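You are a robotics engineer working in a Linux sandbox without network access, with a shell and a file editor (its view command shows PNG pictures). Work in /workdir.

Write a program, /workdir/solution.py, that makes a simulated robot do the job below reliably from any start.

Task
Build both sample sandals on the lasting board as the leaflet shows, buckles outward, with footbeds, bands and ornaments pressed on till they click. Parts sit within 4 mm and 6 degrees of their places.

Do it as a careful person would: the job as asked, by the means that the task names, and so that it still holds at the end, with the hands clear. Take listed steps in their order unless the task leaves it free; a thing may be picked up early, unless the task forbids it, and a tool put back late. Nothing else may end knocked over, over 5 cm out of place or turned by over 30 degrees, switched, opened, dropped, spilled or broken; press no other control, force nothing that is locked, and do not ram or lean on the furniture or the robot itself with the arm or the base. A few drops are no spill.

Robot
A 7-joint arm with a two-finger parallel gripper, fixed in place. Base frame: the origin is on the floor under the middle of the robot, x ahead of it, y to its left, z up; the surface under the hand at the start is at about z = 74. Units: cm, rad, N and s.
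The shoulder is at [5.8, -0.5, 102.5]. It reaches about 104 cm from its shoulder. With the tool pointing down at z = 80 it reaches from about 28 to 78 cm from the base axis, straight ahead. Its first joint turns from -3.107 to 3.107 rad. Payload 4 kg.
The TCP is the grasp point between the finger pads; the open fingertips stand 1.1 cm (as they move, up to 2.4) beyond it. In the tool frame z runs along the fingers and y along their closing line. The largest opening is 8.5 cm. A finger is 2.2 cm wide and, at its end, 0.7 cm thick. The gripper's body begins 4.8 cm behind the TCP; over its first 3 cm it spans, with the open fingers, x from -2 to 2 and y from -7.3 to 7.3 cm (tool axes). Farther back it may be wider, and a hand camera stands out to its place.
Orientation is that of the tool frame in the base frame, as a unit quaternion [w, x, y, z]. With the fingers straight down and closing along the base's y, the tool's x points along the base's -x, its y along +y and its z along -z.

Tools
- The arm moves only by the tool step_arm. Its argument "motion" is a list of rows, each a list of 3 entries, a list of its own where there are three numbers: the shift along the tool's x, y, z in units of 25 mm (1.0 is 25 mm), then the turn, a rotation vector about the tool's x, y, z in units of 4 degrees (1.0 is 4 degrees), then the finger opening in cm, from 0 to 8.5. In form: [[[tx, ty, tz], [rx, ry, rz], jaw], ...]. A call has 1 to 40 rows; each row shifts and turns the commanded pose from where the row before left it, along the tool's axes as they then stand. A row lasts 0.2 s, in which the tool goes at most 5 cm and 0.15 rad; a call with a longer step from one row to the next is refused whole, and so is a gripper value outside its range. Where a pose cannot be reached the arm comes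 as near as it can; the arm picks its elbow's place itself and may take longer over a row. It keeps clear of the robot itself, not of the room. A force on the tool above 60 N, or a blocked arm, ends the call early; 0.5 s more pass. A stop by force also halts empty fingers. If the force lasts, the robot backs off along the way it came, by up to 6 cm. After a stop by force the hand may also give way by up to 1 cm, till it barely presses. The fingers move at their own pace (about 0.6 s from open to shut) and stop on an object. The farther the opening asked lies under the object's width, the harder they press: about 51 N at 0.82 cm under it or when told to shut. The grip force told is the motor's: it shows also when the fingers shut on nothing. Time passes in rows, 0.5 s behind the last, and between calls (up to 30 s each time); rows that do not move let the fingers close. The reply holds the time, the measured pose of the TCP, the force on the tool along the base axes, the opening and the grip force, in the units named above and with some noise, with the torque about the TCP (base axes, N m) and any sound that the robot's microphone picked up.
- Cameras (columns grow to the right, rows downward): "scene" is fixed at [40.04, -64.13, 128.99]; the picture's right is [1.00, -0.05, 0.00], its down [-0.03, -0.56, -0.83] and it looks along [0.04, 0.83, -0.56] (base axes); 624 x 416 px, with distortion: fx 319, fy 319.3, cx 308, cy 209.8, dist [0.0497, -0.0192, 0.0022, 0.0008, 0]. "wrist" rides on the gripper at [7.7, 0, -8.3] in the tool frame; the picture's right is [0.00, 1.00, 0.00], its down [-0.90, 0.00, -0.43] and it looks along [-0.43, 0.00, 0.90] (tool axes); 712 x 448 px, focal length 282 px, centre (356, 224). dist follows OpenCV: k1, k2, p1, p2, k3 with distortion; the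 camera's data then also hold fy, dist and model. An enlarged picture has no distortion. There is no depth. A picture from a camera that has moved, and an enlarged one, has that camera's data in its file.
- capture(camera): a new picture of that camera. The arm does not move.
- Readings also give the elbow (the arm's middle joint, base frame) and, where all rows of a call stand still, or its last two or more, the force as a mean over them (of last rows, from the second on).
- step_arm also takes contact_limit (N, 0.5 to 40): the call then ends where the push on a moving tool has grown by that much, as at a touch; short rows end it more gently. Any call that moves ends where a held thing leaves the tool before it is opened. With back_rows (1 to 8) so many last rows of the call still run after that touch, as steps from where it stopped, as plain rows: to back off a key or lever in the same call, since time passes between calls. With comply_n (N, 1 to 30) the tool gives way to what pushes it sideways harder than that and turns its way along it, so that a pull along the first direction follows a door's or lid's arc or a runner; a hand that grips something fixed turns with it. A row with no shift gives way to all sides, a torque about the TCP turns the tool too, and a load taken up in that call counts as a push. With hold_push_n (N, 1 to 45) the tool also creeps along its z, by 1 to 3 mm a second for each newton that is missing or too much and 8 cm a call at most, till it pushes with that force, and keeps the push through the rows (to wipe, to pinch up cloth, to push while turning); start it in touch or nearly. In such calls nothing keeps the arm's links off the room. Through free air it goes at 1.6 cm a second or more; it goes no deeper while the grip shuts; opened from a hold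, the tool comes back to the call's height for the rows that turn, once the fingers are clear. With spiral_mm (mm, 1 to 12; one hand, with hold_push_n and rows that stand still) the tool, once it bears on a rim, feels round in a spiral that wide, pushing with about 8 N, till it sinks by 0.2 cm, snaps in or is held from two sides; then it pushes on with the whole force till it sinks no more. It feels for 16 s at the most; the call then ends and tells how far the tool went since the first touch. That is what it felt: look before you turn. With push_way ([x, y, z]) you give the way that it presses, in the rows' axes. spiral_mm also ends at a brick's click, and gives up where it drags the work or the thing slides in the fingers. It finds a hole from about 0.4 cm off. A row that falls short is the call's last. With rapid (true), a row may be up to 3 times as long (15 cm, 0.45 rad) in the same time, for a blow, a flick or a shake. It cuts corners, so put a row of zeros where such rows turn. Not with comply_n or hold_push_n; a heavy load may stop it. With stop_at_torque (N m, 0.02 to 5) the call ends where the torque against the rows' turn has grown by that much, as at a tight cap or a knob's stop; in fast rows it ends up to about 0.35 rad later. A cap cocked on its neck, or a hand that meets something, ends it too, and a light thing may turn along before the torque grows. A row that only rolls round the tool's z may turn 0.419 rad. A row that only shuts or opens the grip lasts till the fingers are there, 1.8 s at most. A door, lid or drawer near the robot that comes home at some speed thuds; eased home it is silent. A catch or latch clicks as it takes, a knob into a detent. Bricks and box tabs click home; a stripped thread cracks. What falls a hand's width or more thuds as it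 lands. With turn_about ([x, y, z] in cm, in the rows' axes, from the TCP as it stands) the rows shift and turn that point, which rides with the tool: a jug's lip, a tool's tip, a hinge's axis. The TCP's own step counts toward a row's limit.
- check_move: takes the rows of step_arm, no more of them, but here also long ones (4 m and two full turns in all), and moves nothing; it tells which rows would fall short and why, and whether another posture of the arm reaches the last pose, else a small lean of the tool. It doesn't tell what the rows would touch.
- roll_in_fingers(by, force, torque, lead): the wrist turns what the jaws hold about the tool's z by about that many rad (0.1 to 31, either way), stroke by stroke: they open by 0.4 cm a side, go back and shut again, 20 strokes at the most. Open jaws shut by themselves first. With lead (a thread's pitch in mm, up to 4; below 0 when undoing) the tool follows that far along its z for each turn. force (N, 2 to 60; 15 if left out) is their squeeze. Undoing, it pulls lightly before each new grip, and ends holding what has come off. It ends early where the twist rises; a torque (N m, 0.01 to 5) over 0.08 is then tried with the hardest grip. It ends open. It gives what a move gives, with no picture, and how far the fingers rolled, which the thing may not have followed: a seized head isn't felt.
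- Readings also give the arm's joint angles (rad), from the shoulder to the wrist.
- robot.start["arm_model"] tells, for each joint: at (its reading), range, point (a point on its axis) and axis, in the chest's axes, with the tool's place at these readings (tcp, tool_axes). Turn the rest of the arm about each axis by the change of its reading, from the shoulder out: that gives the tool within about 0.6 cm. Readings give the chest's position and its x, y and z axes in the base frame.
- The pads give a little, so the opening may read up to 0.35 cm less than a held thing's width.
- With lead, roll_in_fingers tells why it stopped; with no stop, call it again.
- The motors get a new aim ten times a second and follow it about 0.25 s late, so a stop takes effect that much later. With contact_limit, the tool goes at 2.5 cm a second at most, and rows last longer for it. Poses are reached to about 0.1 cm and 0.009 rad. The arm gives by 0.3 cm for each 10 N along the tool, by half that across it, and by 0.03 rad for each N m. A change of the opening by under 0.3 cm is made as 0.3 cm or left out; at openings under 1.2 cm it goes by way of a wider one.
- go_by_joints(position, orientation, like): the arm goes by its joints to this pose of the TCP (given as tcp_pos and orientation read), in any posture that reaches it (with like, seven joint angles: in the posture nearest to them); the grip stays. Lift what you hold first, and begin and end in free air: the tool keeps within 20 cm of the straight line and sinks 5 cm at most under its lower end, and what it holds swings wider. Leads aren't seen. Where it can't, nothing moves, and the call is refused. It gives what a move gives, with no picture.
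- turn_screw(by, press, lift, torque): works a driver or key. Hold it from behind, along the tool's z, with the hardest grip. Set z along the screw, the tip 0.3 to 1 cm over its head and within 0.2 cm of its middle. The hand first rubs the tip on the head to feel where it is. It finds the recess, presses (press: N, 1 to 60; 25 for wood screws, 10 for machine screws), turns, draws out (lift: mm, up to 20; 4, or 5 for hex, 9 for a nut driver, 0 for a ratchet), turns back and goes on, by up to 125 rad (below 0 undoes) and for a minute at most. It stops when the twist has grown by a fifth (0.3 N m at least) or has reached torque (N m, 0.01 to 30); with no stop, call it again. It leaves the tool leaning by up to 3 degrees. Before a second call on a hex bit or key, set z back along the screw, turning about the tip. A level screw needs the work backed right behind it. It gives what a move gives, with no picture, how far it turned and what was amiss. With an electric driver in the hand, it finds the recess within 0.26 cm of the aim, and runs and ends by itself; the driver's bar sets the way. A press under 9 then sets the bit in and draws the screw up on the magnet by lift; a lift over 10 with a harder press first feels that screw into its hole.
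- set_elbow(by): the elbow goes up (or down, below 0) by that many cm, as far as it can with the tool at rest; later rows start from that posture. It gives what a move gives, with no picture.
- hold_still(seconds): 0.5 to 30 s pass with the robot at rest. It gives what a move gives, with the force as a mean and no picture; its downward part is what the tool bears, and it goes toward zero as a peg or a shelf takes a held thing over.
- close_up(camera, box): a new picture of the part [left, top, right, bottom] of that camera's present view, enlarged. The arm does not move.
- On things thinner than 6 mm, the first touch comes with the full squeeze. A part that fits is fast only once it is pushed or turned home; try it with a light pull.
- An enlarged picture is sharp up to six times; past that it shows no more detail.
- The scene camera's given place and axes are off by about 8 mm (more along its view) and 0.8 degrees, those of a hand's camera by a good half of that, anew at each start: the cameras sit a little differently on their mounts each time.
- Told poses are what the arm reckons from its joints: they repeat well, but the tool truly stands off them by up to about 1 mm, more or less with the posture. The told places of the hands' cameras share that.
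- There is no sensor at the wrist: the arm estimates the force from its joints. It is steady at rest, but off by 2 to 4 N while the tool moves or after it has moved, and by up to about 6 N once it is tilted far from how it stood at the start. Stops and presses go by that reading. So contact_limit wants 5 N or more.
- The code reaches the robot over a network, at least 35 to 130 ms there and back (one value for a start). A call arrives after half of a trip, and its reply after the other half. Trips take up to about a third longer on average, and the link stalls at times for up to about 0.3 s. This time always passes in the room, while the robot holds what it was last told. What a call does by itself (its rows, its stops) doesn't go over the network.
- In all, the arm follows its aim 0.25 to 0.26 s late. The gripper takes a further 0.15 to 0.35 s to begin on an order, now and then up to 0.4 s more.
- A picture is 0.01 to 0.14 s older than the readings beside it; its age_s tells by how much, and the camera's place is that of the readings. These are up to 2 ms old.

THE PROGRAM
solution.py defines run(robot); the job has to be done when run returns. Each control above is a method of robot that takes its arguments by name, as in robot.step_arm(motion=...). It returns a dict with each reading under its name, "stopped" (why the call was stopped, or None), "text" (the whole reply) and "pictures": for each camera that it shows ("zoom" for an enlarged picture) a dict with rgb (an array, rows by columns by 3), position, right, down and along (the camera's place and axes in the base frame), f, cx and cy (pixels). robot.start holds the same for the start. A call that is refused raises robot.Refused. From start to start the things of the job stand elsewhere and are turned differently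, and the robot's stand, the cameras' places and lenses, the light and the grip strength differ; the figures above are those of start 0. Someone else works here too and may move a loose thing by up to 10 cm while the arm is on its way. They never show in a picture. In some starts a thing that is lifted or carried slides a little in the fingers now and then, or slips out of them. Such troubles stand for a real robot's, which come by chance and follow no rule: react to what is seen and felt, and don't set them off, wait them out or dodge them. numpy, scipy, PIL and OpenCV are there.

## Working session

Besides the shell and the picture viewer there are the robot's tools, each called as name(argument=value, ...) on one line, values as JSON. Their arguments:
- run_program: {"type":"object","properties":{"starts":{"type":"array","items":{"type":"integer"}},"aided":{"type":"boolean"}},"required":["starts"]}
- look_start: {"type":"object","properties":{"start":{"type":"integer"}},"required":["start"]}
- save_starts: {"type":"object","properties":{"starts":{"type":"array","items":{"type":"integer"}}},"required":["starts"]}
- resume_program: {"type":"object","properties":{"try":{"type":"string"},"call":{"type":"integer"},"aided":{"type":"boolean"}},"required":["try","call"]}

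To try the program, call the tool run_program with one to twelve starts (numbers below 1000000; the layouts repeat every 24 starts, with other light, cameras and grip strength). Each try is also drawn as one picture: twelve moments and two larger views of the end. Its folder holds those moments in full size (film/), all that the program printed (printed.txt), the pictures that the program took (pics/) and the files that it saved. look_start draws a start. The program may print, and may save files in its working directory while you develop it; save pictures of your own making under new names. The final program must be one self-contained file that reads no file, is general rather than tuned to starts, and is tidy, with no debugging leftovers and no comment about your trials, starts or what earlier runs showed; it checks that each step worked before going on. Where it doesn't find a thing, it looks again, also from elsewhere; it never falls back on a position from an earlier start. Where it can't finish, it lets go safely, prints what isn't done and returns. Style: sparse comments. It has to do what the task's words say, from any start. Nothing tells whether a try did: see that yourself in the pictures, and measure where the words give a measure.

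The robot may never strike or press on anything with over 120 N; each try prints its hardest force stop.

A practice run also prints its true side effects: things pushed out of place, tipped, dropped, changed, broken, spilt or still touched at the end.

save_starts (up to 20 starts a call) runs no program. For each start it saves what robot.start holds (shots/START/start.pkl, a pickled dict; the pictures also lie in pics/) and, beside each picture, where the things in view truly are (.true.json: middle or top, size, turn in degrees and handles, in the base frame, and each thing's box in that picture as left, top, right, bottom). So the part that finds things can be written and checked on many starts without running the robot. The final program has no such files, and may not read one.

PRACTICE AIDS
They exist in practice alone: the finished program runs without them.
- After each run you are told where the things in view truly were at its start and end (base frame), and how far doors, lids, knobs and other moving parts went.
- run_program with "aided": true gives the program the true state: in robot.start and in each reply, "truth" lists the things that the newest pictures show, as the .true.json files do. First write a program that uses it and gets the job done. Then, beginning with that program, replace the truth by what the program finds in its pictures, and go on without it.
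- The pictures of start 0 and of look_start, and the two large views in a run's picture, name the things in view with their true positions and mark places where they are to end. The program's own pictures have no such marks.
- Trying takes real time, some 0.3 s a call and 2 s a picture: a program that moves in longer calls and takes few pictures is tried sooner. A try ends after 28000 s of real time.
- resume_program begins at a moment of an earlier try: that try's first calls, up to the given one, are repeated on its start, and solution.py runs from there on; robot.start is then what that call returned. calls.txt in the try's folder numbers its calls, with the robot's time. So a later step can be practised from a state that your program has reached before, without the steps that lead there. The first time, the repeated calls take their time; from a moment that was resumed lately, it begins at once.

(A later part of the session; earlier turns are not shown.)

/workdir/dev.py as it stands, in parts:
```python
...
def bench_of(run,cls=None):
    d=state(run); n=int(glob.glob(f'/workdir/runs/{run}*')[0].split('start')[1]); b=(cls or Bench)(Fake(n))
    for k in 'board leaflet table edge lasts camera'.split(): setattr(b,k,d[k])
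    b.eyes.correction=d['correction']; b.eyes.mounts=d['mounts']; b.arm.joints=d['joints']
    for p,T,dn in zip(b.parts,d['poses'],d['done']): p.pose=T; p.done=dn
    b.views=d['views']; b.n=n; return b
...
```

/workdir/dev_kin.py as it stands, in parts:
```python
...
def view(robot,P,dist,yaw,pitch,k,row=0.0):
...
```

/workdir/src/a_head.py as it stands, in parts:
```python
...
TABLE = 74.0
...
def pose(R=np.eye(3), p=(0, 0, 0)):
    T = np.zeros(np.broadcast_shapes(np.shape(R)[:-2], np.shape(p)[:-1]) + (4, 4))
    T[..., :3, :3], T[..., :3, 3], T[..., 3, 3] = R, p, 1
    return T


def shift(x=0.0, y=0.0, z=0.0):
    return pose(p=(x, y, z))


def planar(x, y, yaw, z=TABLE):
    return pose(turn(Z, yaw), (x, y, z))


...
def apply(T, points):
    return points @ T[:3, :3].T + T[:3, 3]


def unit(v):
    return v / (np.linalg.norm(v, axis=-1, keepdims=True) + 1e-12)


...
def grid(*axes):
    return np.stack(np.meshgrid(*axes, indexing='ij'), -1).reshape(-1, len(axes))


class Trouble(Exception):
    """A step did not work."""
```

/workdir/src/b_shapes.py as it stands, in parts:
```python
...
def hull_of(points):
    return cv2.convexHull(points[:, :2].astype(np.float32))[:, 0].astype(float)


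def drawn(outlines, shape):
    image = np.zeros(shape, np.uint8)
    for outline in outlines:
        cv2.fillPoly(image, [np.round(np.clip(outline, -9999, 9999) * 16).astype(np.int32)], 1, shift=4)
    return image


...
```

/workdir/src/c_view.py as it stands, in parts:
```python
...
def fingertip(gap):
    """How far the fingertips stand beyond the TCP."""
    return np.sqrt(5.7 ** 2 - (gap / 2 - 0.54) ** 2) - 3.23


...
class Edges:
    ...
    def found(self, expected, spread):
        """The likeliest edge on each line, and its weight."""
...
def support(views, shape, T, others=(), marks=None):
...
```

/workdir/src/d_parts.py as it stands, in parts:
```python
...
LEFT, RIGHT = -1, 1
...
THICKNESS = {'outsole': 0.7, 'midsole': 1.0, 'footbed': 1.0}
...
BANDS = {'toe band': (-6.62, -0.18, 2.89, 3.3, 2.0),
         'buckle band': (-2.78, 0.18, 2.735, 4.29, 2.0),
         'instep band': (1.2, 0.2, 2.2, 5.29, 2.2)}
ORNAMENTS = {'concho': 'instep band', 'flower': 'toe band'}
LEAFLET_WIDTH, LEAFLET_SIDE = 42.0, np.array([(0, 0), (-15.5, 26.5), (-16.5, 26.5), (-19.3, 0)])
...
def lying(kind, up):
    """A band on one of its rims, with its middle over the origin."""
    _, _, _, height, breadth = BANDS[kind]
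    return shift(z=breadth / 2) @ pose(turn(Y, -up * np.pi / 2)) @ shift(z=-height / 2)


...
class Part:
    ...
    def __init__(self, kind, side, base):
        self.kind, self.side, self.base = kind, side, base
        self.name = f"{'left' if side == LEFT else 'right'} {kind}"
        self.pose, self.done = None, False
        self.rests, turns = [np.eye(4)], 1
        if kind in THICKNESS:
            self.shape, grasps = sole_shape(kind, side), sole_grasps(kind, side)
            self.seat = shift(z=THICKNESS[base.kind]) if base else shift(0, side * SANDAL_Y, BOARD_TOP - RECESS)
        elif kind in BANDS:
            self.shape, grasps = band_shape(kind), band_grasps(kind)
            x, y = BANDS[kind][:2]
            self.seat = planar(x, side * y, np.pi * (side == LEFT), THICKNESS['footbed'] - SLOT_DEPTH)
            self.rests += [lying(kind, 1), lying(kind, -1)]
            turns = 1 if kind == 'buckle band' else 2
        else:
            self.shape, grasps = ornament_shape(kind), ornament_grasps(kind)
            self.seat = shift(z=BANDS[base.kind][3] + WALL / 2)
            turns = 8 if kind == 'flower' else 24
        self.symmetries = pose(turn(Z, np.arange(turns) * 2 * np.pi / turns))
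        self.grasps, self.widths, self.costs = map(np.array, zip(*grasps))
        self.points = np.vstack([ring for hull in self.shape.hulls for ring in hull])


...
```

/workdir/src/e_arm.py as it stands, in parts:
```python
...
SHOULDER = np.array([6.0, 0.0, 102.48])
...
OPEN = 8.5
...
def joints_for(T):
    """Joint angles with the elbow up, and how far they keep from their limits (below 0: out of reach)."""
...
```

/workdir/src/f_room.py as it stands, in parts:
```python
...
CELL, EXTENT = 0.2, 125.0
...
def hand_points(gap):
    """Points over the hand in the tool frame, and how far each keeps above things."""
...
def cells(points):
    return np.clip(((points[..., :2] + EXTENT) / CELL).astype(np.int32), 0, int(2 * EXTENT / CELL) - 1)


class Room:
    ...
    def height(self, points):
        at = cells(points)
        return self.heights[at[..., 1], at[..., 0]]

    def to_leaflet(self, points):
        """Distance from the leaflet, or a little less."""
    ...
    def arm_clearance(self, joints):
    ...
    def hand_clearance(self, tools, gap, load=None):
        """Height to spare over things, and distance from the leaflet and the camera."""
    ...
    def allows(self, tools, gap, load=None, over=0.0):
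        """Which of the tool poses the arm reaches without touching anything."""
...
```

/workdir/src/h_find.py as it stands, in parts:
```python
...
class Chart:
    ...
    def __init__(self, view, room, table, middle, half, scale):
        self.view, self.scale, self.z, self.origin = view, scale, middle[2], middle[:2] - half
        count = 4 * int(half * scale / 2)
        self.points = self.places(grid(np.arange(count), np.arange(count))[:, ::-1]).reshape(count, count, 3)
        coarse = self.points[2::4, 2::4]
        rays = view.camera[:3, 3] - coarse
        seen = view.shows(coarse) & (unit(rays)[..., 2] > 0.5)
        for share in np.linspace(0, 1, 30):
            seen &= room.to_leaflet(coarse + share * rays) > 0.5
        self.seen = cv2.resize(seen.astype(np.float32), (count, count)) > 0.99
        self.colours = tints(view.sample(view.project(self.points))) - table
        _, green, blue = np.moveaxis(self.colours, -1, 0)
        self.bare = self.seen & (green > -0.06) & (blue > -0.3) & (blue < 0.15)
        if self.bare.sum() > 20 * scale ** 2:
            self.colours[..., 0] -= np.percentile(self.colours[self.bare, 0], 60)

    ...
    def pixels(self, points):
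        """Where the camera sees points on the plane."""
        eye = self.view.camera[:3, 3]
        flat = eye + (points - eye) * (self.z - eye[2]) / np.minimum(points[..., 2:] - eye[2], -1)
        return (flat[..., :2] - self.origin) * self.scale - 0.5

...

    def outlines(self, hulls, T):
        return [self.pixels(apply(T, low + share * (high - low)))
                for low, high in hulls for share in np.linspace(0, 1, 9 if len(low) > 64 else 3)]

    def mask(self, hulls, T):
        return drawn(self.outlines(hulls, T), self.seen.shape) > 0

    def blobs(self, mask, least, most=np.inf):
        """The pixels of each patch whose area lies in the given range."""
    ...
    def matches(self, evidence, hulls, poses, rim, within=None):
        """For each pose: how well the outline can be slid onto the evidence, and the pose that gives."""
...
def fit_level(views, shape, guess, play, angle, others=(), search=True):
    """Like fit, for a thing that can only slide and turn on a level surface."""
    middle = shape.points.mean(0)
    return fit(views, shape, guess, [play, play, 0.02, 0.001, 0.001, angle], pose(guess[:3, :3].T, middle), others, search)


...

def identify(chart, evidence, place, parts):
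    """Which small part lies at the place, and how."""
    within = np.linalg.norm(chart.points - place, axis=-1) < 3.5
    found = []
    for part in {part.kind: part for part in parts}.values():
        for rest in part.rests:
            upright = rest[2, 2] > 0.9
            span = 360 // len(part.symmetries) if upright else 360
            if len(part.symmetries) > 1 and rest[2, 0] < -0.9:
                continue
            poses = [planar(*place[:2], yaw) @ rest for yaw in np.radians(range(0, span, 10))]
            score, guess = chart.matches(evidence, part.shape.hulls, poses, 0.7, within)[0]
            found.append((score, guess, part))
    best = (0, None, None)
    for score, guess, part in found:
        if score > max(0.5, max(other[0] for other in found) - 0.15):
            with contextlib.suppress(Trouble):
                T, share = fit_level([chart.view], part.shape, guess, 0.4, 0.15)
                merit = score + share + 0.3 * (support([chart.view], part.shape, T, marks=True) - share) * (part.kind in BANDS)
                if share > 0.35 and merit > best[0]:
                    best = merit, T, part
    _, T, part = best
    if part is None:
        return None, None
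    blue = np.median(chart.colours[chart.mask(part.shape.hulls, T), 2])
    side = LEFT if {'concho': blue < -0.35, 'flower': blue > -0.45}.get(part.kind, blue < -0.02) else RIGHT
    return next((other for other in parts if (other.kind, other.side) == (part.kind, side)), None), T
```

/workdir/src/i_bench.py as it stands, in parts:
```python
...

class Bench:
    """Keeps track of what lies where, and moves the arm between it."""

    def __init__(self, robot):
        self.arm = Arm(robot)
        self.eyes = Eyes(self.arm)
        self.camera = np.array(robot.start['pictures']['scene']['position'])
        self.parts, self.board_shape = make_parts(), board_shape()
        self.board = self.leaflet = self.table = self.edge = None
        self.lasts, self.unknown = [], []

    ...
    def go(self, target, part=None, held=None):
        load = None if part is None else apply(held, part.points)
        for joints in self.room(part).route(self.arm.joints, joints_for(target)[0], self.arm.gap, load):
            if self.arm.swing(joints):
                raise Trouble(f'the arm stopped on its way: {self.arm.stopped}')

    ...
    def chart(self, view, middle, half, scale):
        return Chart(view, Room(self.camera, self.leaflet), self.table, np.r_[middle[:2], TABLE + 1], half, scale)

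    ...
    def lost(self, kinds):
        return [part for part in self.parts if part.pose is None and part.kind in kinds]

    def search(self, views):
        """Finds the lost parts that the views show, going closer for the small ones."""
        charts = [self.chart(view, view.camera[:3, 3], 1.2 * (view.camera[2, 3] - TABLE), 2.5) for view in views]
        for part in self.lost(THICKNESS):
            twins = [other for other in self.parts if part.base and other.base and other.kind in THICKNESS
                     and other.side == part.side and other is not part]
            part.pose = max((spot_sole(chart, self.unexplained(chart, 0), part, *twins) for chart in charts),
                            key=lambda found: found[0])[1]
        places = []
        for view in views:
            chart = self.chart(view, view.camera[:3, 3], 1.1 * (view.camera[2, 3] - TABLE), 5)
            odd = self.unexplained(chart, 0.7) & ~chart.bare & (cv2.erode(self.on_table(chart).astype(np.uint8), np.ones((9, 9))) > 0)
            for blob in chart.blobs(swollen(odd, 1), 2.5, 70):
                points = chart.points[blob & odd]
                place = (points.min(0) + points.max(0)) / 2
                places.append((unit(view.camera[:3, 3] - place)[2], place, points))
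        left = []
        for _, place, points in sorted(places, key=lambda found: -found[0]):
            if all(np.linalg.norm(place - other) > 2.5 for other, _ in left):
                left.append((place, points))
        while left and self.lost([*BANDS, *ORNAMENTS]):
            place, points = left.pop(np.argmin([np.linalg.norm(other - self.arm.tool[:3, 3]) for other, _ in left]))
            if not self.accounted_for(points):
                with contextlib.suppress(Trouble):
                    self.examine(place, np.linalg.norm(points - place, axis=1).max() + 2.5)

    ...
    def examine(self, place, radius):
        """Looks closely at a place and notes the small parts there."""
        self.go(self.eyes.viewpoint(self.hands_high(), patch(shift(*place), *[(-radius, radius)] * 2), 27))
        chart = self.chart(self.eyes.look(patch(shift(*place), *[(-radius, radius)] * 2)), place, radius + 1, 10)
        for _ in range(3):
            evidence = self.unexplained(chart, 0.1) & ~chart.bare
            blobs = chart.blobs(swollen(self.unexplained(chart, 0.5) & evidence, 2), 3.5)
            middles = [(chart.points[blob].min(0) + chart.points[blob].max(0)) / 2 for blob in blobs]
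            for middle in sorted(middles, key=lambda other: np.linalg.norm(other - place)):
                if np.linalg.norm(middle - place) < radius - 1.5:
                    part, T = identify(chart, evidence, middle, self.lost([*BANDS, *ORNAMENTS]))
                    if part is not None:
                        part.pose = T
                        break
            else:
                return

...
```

View /workdir/tmp/a.png

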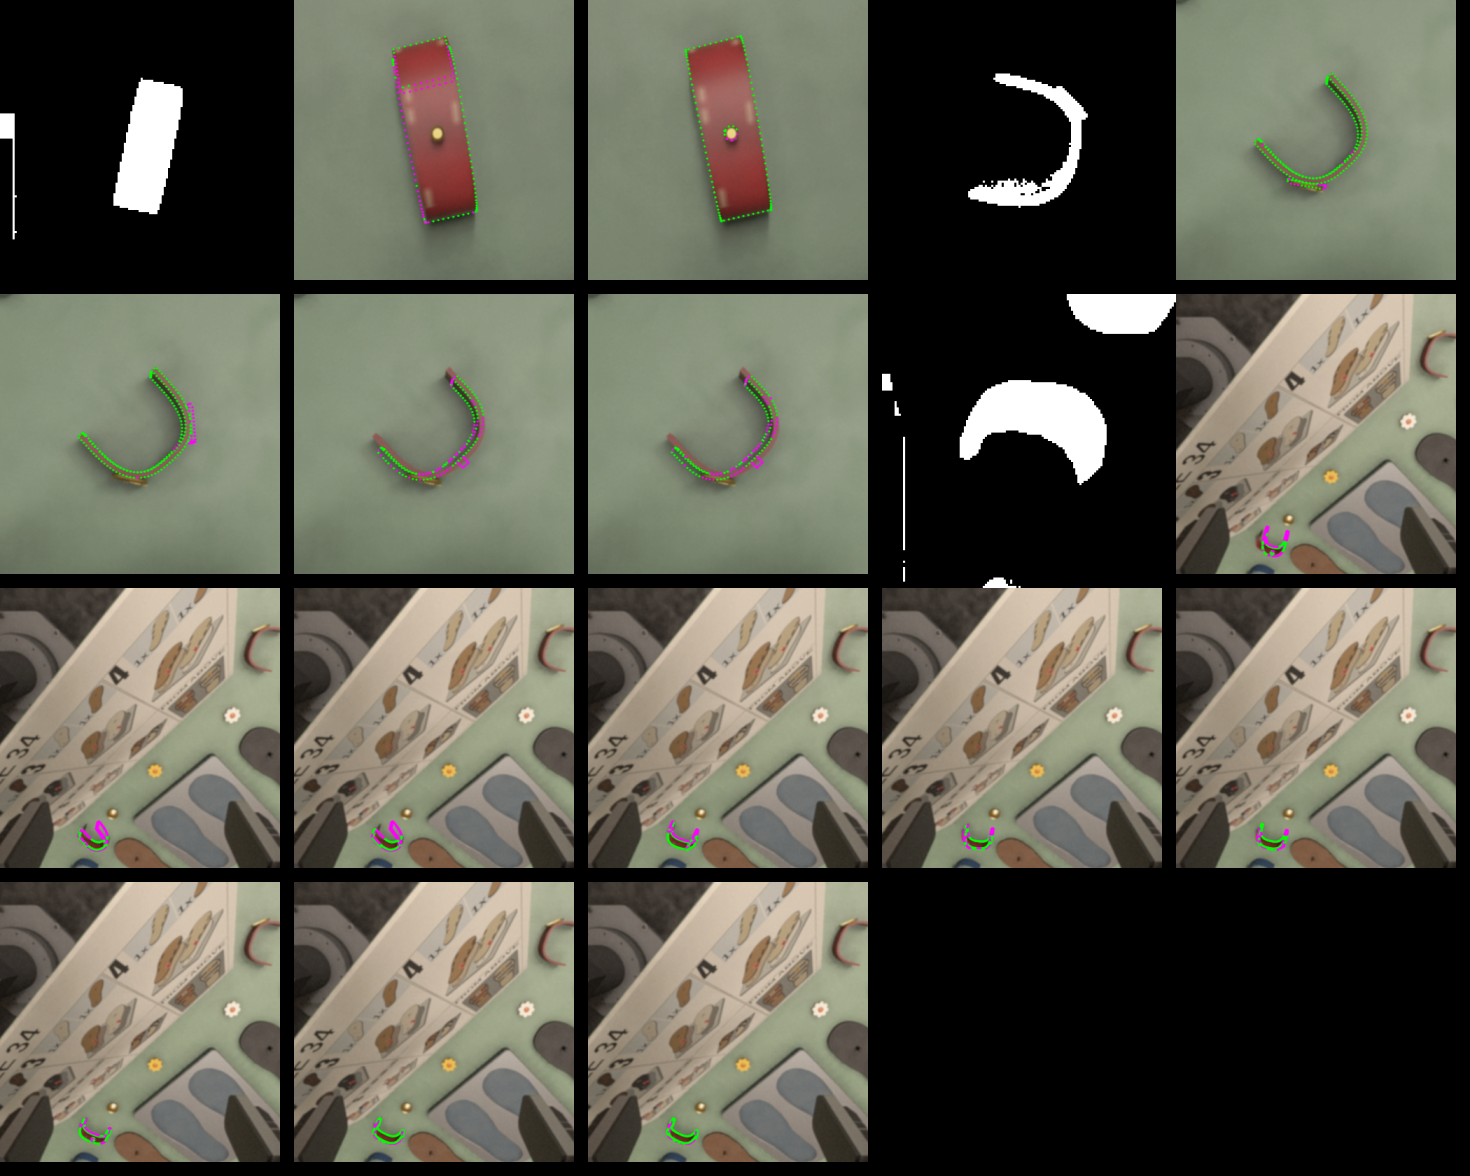

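```bash
cd /workdir && python3 - <<'E'
s=open('src/h_find.py').read()
old=s[s.index("    def outlines(self"):s.index("    def mask(self")]
s=s.replace(old,'''    def outlines(self, hulls, T):
        faces = []
        for hull in hulls:
            low, high = (self.pixels(apply(T, ring)) for ring in hull)
            faces += [low, high, *np.stack([low, high, np.roll(high, 1, 0), np.roll(low, 1, 0)], 1)]
        return faces

''')
s=s.replace("room.to_leaflet(coarse + share * rays) > 0.5","room.to_leaflet(coarse + share * rays) > 1.0")
old=s[s.index("def identify"):]
s=s.replace(old,'''def identify(chart, evidence, place, parts):
    """Which of the small parts lies at the place, and how."""
    within = np.linalg.norm(chart.points - place, axis=-1) < 3.5
    guesses, fits = [], []
    for part in {part.kind: part for part in parts}.values():
        for rest in part.rests:
            span = 360 // len(part.symmetries) if rest[2, 2] > 0.9 else 360
            poses = [planar(*place[:2], yaw) @ rest for yaw in np.radians(range(0, span, 10))]
            guesses.append((*chart.matches(evidence, part.shape.hulls, poses, 0.7, within)[0], part))
    for score, guess, part in guesses:
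        if score > max(0.5, max(other[0] for other in guesses) - 0.2):
            with contextlib.suppress(Trouble):
                T, share = fit_level([chart.view], part.shape, guess, 0.4, 0.15)
                trim = support([chart.view], part.shape, T, marks=True) if part.kind in BANDS else 0.5
                fits += [(score + 2 * share + 0.4 * trim, T, part.kind, part.shape)] * int(share > 0.4)
    if not fits:
        return None, None
    _, T, kind, shape = max(fits, key=lambda found: found[0])
    blue = np.median(chart.colours[chart.mask(shape.hulls, T), 2])
    side = LEFT if {'concho': blue < -0.35, 'flower': blue > -0.45}.get(kind, blue < -0.02) else RIGHT
    return next((part for part in parts if (part.kind, part.side) == (kind, side)), None), T
''')
open('src/h_find.py','w').write(s)
s=open('src/b_shapes.py').read()
s=s.replace("np.round(np.clip(outline, -9999, 9999) * 16).astype(np.int32)","(outline * 16 + 0.5).astype(np.int32)")
open('src/b_shapes.py','w').write(s)
s=open('src/d_parts.py').read()
s=s.replace('''            self.rests += [lying(kind, 1), lying(kind, -1)]
            turns = 1 if kind == 'buckle band' else 2
''','''            turns = 1 if kind == 'buckle band' else 2
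            self.rests += [lying(kind, 1), lying(kind, -1)][:3 - turns]
''')
open('src/d_parts.py','w').write(s)
s=open('src/i_bench.py').read()
s=s.replace('''                points = chart.points[blob & odd]
                place = (points.min(0) + points.max(0)) / 2
                places.append((unit(view.camera[:3, 3] - place)[2], place, points))
''','''                for points in clumps(chart.points[blob & odd], 8.5):
                    place = (points.min(0) + points.max(0)) / 2
                    places.append((unit(view.camera[:3, 3] - place)[2], place, points))
''')
s=s.replace('''class Bench:''','''def clumps(points, size):
    """Splits points into groups no bigger than size."""
    while len(points) > 15:
        end = points[np.linalg.norm(points - points.mean(0), axis=1).argmax()]
        near = np.linalg.norm(points - end, axis=1) < size
        yield points[near]
        points = points[~near]


class Bench:''')
s=s.replace('''identify(chart, evidence, middle, self.lost([*BANDS, *ORNAMENTS]))
                    if part is not None:''','''identify(chart, evidence, middle, [p for p in self.parts if p.kind not in THICKNESS])
                    if part is not None and not part.done:''')
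s=s.replace("self.lasts, self.unknown = [], []","self.lasts = []")
open('src/i_bench.py','w').write(s)
E
cat > src/j_plan.py <<'E'


# ---------------------------------------------------------------- choosing grasps

RISE = 6.5
REGRASP_COST = 2.0


def opening(width):
    return min(OPEN, round(width + 1.4, 1))


def corner_heights(tools, widths):
    """How high the lowest corner of the gripping fingers is."""
    return tools[..., 2, 3] + fingertip(widths - 0.2) * tools[..., 2, 2] - 1.1 * np.abs(tools[..., 2, 0])


def reach_costs(room, part, places, lean_cost=1.0):
    """The cost of each grasp of the part at each place, as far as the arm and the surface under the part go."""
    tools = places[:, None] @ part.grasps
    floor = (places[:, 2, :3] @ part.points.T).min(1) + places[:, 2, 3]
    fine = (tools[..., 2, 2] < -0.47) & (corner_heights(tools, part.widths) > floor[:, None] + 0.1)
    costs = np.full(fine.shape, np.inf)
    if fine.any():
        (low, slack), (high, more) = joints_for(tools[fine]), joints_for(shift(z=RISE) @ tools[fine])
        slack = np.where(np.abs(high - low).max(1) < 0.7, np.minimum(slack, more), -1)
        costs[fine] = np.where(slack > 0, 4 * np.maximum(0.25 - slack, 0), np.inf)
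    return costs + part.costs + lean_cost * np.arccos(np.clip(-tools[..., 2, 2], -1, 1)) ** 2


def free_costs(room, part, place, lean_cost=1.0):
    """The cost of each grasp of the part at one place, infinite where the arm or the hand would touch something."""
    costs = reach_costs(room, part, place[None], lean_cost)[0]
    for width in np.unique(part.widths):
        some = np.isfinite(costs) & (part.widths == width)
        if some.any():
            tools = place @ part.grasps[some]
            snug = np.where(room.allows(tools, opening(width) + 0.8 * (opening(width) < 7.7)), 0, 0.3)
            costs[some] += np.where(room.allows(tools, opening(width)), snug, np.inf)
    return costs


def spare_places(room, part, edge):
    """Poses in which the part could be put down on the table for another grasp, and what each costs."""
    taken = (room.heights > TABLE + 0.1) | (drawn([(edge + EXTENT) / CELL], room.heights.shape) == 0)
    foot = apply(room.leaflet, grid((1.5, LEAFLET_SIDE[-1, 0]), (-LEAFLET_WIDTH / 2, LEAFLET_WIDTH / 2), (0,)))
    taken |= drawn([(hull_of(foot) + EXTENT) / CELL], taken.shape) > 0
    clear = cv2.distanceTransform((~taken).astype(np.uint8), cv2.DIST_L2, 3) * CELL
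    spots = grid(np.arange(-90, 90, 2.0), np.arange(-90, 90, 2.0), (0,))
    radius = np.linalg.norm(spots[:, :2] - SHOULDER[:2], axis=1)
    keep = (radius > 36) & (radius < 84) & (clear[tuple(cells(spots).T[::-1])] > 2.5)
    spots, radius = spots[keep], radius[keep]
    places, costs = [], []
    for rest, yaw in itertools.product(part.rests, np.radians(range(0, 360, 15))):
        turned = planar(0, 0, yaw) @ rest
        at = cells(spots[:, None] + apply(turned, part.points[::2]))
        margin = clear[at[..., 1], at[..., 0]].min(1)
        cost = (np.exp(-margin / 2) + np.abs(radius - 56) / 60
                + np.linalg.norm(spots[:, :2] - part.pose[:2, 3], axis=1) / 150)
        cost[margin < 1.2] = np.inf
        for _ in range(10):
            if not np.isfinite(cost).any():
                break
            best = cost.argmin()
            places.append(shift(*spots[best]) @ turned)
            costs.append(cost[best])
            cost[np.linalg.norm(spots - spots[best], axis=1) < 8] = np.inf
    return np.array(places).reshape(-1, 4, 4), np.array(costs)


def plan_transfer(room, part, here, final, edge):
    """The first move on the cheapest way to the part's seat: a grasp, and where to put it down (None: on its seat).

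    here and final are the costs of the grasps where the part lies and on its seat.
    """
    if (here + final).min() < REGRASP_COST + final.min() + 0.7:
        return (here + final).argmin(), None
    if not np.isfinite(here).any() or not np.isfinite(final).any():
        raise Trouble('it cannot be gripped')
    places, extra = spare_places(room, part, edge)
    there, checked = reach_costs(room, part, places), np.zeros(len(places), bool)
    for _ in range(400):
        holding, resting = [final], []
        for _ in range(3 * (len(places) > 0)):
            resting.append((there + holding[-1]).min(1) + extra + REGRASP_COST)
            holding.append((there + resting[-1][:, None]).min(0))
        totals = here + np.array(holding)
        stops, first = np.unravel_index(totals.argmin(), totals.shape)
        if np.isinf(totals.min()):
            break
        way, grasp = [], first
        for left in range(stops - 1, -1, -1):
            way.append((there[:, grasp] + resting[left]).argmin())
            grasp = (there[way[-1]] + holding[left]).argmin()
        if checked[way].all():
            return first, places[way[0]] if way else None
        for k in way:
            there[k], checked[k] = free_costs(room, part, places[k]), True
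            same = (np.abs(places[:, 2] - places[k, 2]).max(1) < 1e-6)
            grounded = OPEN_TABLE.hand_clearance(places[k] @ part.grasps, opening(part.widths.max()))[0] < 0
            there[np.ix_(same, grounded)] = np.inf
    raise Trouble('no way to turn it round was found')
E
python3 - <<'E'
s=open('/workdir/src/j_plan.py').read()
s=s.replace('''            same = (np.abs(places[:, 2] - places[k, 2]).max(1) < 1e-6)
            grounded = OPEN_TABLE.hand_clearance(places[k] @ part.grasps, opening(part.widths.max()))[0] < 0
            there[np.ix_(same, grounded)] = np.inf
''','')
s=s.replace("def reach_costs(room, part, places","def reach_costs(part, places").replace("reach_costs(room, part,","reach_costs(part,")
s=s.replace('''    fine = (tools[..., 2, 2] < -0.47) & (corner_heights(tools, part.widths) > floor[:, None] + 0.1)
''','''    fine = ((tools[..., 2, 2] < -0.47) & (corner_heights(tools, part.widths) > floor[:, None] + 0.1)
            & (tools[..., 2, :] @ [10, 0, -7.9, 1] > TABLE + 0.6))
''')
open('/workdir/src/j_plan.py','w').write(s)
E
cat > tmp/p1.py <<'E'
exec(open('/workdir/dev.py').read())
def seat(p,b): return (p.base.pose if p.base else b.board)@p.seat
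def sim(b,verbose=True):
    out=[]
    for p in b.parts:
        t=time.time(); log=[]
        try:
            for it in range(5):
                room=b.room(p); final=np.min([free_costs(room,p,seat(p,b)@s,2.0) for s in p.symmetries[:2]],0) if p.kind not in ORNAMENTS else None
                if final is None:
                    c=free_costs(room,p,seat(p,b),2.0); n=len(p.symmetries); final=np.tile(c.reshape(n,-1).min(0),n)
                here=free_costs(b.room(),p,p.pose)
                k,pl=plan_transfer(room,p,here,final,b.edge)
                lean=lambda T:int(np.degrees(np.arctan2(T[2,0],-T[2,2])))
                log.append(f'{lean(p.pose@p.grasps[k])}>{lean((seat(p,b) if pl is None else pl)@p.grasps[k])}')
                if pl is None: break
                p.pose=pl
        except Trouble as e: log.append('!!'+str(e)+str(p.pose[:2,3].round()))
        p.pose=seat(p,b); out.append(f"{p.side:+d}{p.kind[:3]} {','.join(log)}"+(f' [{time.time()-t:.0f}s]' if time.time()-t>3 else ''))
    return out
if __name__=='__main__':
    for r in sys.argv[1:]: print(r,' | '.join(sim(bench_of(r))))
E
python3 tmp/p1.py 012_start0 012_start19
```

```text
012_start0 -1out 0>0 | +1out 14>13 | -1mid !!it cannot be gripped[72. 59.] | +1mid 0>0 | -1foo 0>0 | +1foo !!it cannot be gripped[61. 75.] | -1ins !!it cannot be gripped[34.  3.] | +1ins -15>-16,43>-46 | -1buc 3>3,47>-41 | +1buc 3>3,51>-37 | -1toe 1>1 | +1toe 27>28,51>-38 | -1con 0>0 | +1con 0>0 | -1flo 0>0 | +1flo 0>0
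012_start19 -1out 0>0 | +1out 14>13 | -1mid 20>20 | +1mid 0>0 | -1foo 0>0 | +1foo !!it cannot be gripped[60. 68.] | -1ins -40>49 | +1ins -8>-8,47>-42 | -1buc -17>-17 | +1buc -44>45 | -1toe 3>3,-31>58,2>2 | +1toe -3>-4,47>-42 | -1con 0>0 | +1con 0>0 | -1flo 0>0 | +1flo -6>-7
```

```bash
cd /workdir && cat > tmp/why.py <<'E'
exec(open('/workdir/dev.py').read())
b=bench_of(sys.argv[1]); k=int(sys.argv[2]); p=b.parts[k]
for o in b.parts[:k]: o.pose=(o.base.pose if o.base else b.board)@o.seat
room=b.room(); tools=p.pose@p.grasps; c=reach_costs(p,p.pose[None])[0]
q,s=joints_for(tools); ac=room.arm_clearance(q)
idx=[i for i in range(len(tools)) if tools[i,2,2]<-.47 and corner_heights(tools[i],p.widths[i])>74.1 and q[i,3]>.1]
for i in idx[::max(1,len(idx)//30)]:
    ov,be=room.hand_clearance(tools[i:i+1],opening(p.widths[i]))
    pts,keep=hand_points(opening(p.widths[i])); w=apply(tools[i],pts); j=(w[:,2]-room.height(w)-keep).argmin()
    print(i,p.grasps[i,:3,3].round(1),'lean',int(np.degrees(np.arctan2(tools[i,2,0],-tools[i,2,2]))),q[i].round(1),f's{s[i]:.2f} c{c[i]:.1f} arm{ac[i]:.1f} over{ov[0]:.1f} beside{be[0]:.1f}',pts[j].round(1) if ov[0]<0 else '',w[j].round(1) if ov[0]<0 else '')
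E
python3 tmp/why.py 012_start0 2; python3 tmp/why.py 012_start0 6
```

```text
0 [ 1.3 -0.2  2.2] lean 55 [ 0.9  1.6  0.   0.3  1.1  0.9 -1.5] s0.03 c2.9 arm-2.6 over0.3 beside19.8  
1 [ 1.3 -0.2  2.2] lean -55 [0.9 1.6 0.  0.3 1.1 0.9 1.6] s0.03 cinf arm-2.6 over-3.1 beside15.4 [10.   1.3 -7.9] [61.5 59.8 72.3]
68 [-6.3  0.   1.9] lean 55 [ 1.1  1.5  0.   0.6  1.1  1.  -1.8] s0.27 c2.4 arm0.2 over0.4 beside14.8  
69 [-6.3  0.   1.9] lean -55 [1.1 1.5 0.  0.6 1.1 1.  1.4] s0.27 cinf arm0.2 over-2.4 beside10.2 [10.   1.3 -7.9] [54.  61.2 72.1]
70 [-6.1  0.   2. ] lean 48 [ 1.   1.4  0.   0.5  0.9  1.  -1.6] s0.19 c2.2 arm0.2 over0.4 beside15.9  
71 [-6.1  0.   2. ] lean -48 [1.  1.4 0.  0.5 0.9 1.  1.6] s0.19 cinf arm0.2 over-0.9 beside11.6 [10.   1.3 -7.9] [53.8 61.3 73.6]
72 [-5.9  0.   2. ] lean 41 [ 1.   1.5  0.   0.3  0.7  1.1 -1.3] s0.03 c2.4 arm-0.5 over0.5 beside17.2  
73 [-5.9  0.   2. ] lean -41 [1.  1.5 0.  0.3 0.7 1.1 1.8] s0.03 c2.4 arm-0.5 over0.5 beside13.3  
92 [1.1 0.  3.3] lean 60 [-0.3  1.2 -0.   1.5 -0.3  1.5  3. ] s-0.11 cinf arm0.2 over-5.9 beside1.3 [-2.  -6.2 -4.3] [36.8 -6.3 76.6]
93 [1.1 0.  3.3] lean -60 [-0.3  1.2 -0.   1.5 -0.3  1.5 -0.2] s0.41 cinf arm0.2 over-5.9 beside1.3 [ 2.   6.2 -4.3] [36.8 -6.3 76.6]
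96 [1.2 0.  3.3] lean 56 [-0.3  1.1 -0.   1.5 -0.3  1.5  3. ] s-0.11 cinf arm1.0 over-5.5 beside1.3 [-2.  -6.2 -4.3] [36.8 -6.3 77. ]
97 [1.2 0.  3.3] lean -56 [-0.3  1.1 -0.   1.5 -0.3  1.5 -0.2] s0.49 cinf arm1.0 over-5.5 beside1.3 [ 2.   6.2 -4.3] [36.8 -6.3 77. ]
100 [1.3 0.  3.3] lean 52 [-0.3  1.1 -0.   1.6 -0.3  1.4  3. ] s-0.11 cinf arm1.8 over-5.1 beside1.3 [-2.  -6.2 -4.3] [36.7 -6.2 77.4]
101 [1.3 0.  3.3] lean -52 [-0.3  1.1 -0.   1.6 -0.3  1.4 -0.2] s0.57 cinf arm1.8 over-5.1 beside1.3 [ 2.   6.2 -4.3] [36.7 -6.2 77.4]
104 [1.4 0.  3.2] lean 48 [-0.2  1.  -0.   1.6 -0.3  1.3  3. ] s-0.10 cinf arm2.5 over-4.7 beside1.3 [-2.  -6.2 -4.3] [36.6 -6.1 77.8]
105 [1.4 0.  3.2] lean -48 [-0.2  1.  -0.   1.6 -0.3  1.3 -0.2] s0.64 cinf arm2.5 over-4.7 beside1.3 [ 2.   6.2 -4.3] [36.6 -6.1 77.8]
108 [1.4 0.  3.2] lean 44 [-0.2  1.  -0.   1.7 -0.3  1.2  2.9] s-0.10 cinf arm3.1 over-4.3 beside1.2 [-2.  -6.2 -4.3] [36.5 -6.  78.2]
109 [1.4 0.  3.2] lean -44 [-0.2  1.  -0.   1.7 -0.3  1.2 -0.2] s0.70 c0.7 arm3.1 over-4.3 beside1.2 [ 2.   6.2 -4.3] [36.5 -6.  78.2]
112 [1.5 0.  3.1] lean 40 [-0.2  0.9 -0.   1.8 -0.3  1.1  2.9] s-0.09 cinf arm3.8 over-3.9 beside1.2 [-2.  -6.2 -4.3] [36.3 -5.9 78.6]
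113 [1.5 0.  3.1] lean -40 [-0.2  0.9 -0.   1.8 -0.3  1.1 -0.2] s0.64 c0.6 arm3.8 over-3.9 beside1.2 [ 2.   6.2 -4.3] [36.3 -5.9 78.6]
114 [1.5 0.  3. ] lean 36 [-0.2  0.9 -0.   1.8 -0.3  1.1  2.9] s-0.08 cinf arm4.3 over-3.2 beside1.2 [-2.  -7.3 -4.8] [35.7 -6.9 79.3]
115 [1.5 0.  3. ] lean -36 [-0.2  0.9 -0.   1.8 -0.3  1.1 -0.2] s0.58 c0.4 arm4.3 over-3.2 beside1.2 [ 2.   7.3 -4.8] [35.7 -6.9 79.3]
116 [1.5 0.  3. ] lean 32 [-0.2  0.8 -0.   1.9 -0.3  1.   2.9] s-0.06 cinf arm4.8 over-2.9 beside1.2 [-2.  -5.8 -4.8] [36.3 -5.6 79.6]
117 [1.5 0.  3. ] lean -32 [-0.2  0.8 -0.   1.9 -0.3  1.  -0.2] s0.52 c0.3 arm4.8 over-2.9 beside1.2 [ 2.   5.8 -4.8] [36.3 -5.6 79.6]
118 [1.5 0.  2.9] lean 28 [-0.2  0.8 -0.   1.9 -0.3  0.9  2.9] s-0.05 cinf arm5.2 over-1.3 beside1.1 [-2.  -7.3 -6.3] [35.8 -7.  81.2]
119 [1.5 0.  2.9] lean -28 [-0.2  0.8 -0.   1.9 -0.3  0.9 -0.2] s0.46 c0.3 arm5.2 over-1.3 beside1.1 [ 2.   7.3 -6.3] [35.8 -7.  81.2]
120 [1.5 0.  2.2] lean 20 [-0.1  0.7 -0.   2.1 -0.3  0.7  2.8] s0.00 c1.1 arm4.9 over0.4 beside0.0  
121 [1.5 0.  2.2] lean -20 [-0.1  0.7 -0.   2.1 -0.3  0.7 -0.3] s0.33 c0.1 arm4.9 over0.4 beside0.4  
122 [1.5 0.  2.1] lean 16 [-0.1  0.7 -0.   2.1 -0.3  0.6  2.8] s0.03 c0.9 arm3.9 over0.4 beside0.0  
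123 [1.5 0.  2.1] lean -16 [-0.1  0.7 -0.   2.1 -0.3  0.6 -0.3] s0.27 c0.1 arm3.9 over0.4 beside0.1  
124 [1.4 0.  1.8] lean 8 [-0.   0.6 -0.   2.2 -0.2  0.4  2.7] s0.14 c0.4 arm2.5 over0.4 beside0.0  
125 [1.4 0.  1.8] lean -8 [-0.   0.6 -0.   2.2 -0.2  0.4 -0.4] s0.15 c0.4 arm2.5 over0.4 beside0.0  
126 [1.3 0.  1.6] lean 4 [ 0.   0.6  0.   2.3 -0.1  0.3  2.6] s0.10 c0.6 arm1.7 over0.4 beside0.0  
127 [1.3 0.  1.6] lean -4 [ 0.   0.6  0.   2.3 -0.1  0.3 -0.5] s0.10 c0.6 arm1.7 over0.4 beside0.0  
128 [1.3 0.  1.3] lean -3 [0.1 0.6 0.  2.4 0.4 0.1 2. ] s-0.01 cinf arm0.0 over0.4 beside0.0  
129 [1.3 0.  1.3] lean 3 [ 0.1  0.6  0.   2.4  0.4  0.1 -1.1] s-0.01 cinf arm0.0 over0.4 beside0.0  
130 [1.4 0.  1.1] lean -7 [0.2 0.6 0.  2.5 1.3 0.1 1. ] s-0.06 cinf arm-0.8 over0.4 beside0.0  
131 [1.4 0.  1.1] lean 7 [ 0.2  0.6  0.   2.5  1.3  0.1 -2.1] s-0.06 cinf arm-0.8 over0.4 beside0.0  
132 [1.5 0.  0.8] lean -15 [0.4 0.6 0.  2.6 2.1 0.3 0. ] s-0.16 cinf arm-2.6 over0.4 beside0.0  
133 [1.5 0.  0.8] lean 15 [ 0.4  0.6  0.   2.6  2.1  0.3 -3.1] s-0.27 cinf arm-2.6 over0.4 beside0.0  
134 [1.5 0.  0.7] lean -19 [ 0.4  0.6  0.   2.6  2.2  0.4 -0.1] s-0.20 cinf arm-3.9 over0.4 beside0.0  
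135 [1.5 0.  0.7] lean 19 [0.4 0.6 0.  2.6 2.2 0.4 3. ] s-0.20 cinf arm-3.9 over0.4 beside0.0  
136 [1.5 0.  0.4] lean -27 [ 0.6  0.7  0.   2.7  2.2  0.6 -0.4] s-0.26 cinf arm-4.2 over0.4 beside0.0  
137 [1.5 0.  0.4] lean 27 [0.6 0.7 0.  2.7 2.2 0.6 2.8] s-0.26 cinf arm-4.2 over0.4 beside0.0  
138 [1.5 0.  0.3] lean -31 [ 0.7  0.8  0.   2.7  2.2  0.7 -0.5] s-0.28 cinf arm-4.2 over0.4 beside0.0  
139 [1.5 0.  0.3] lean 31 [0.7 0.8 0.  2.7 2.2 0.7 2.7] s-0.28 cinf arm-4.2 over0.4 beside0.0  
140 [1.5 0.  0. ] lean -39 [ 0.9  0.9  0.   2.7  2.1  0.8 -0.6] s-0.29 cinf arm-4.2 over0.4 beside0.0  
141 [1.5 0.  0. ] lean 39 [0.9 0.9 0.  2.7 2.1 0.8 2.5] s-0.29 cinf arm-4.2 over0.4 beside0.0  
142 [ 1.4  0.  -0.1] lean -43 [ 1.   1.   0.   2.7  2.   0.9 -0.7] s-0.28 cinf arm-4.2 over0.4 beside0.0  
143 [ 1.4  0.  -0.1] lean 43 [1.  1.  0.  2.7 2.  0.9 2.4] s-0.28 cinf arm-4.2 over0.4 beside0.0  
144 [ 1.3  0.  -0.3] lean -51 [ 1.1  1.1  0.   2.6  1.8  0.9 -0.8] s-0.24 cinf arm-4.2 over-1.1 beside0.0 [10.  -1.3 -7.9] [23.   9.9 73.4]
145 [ 1.3  0.  -0.3] lean 51 [1.1 1.1 0.  2.6 1.8 0.9 2.4] s-0.24 cinf arm-4.2 over0.3 beside0.0  
146 [ 1.2  0.  -0.4] lean -55 [ 1.2  1.2  0.   2.6  1.8  0.9 -0.8] s-0.21 cinf arm-4.2 over-2.1 beside0.0 [10.  -1.3 -7.9] [23.1  9.8 72.4]
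147 [ 1.2  0.  -0.4] lean 55 [1.2 1.2 0.  2.6 1.8 0.9 2.4] s-0.21 cinf arm-4.2 over0.3 beside0.0  
```

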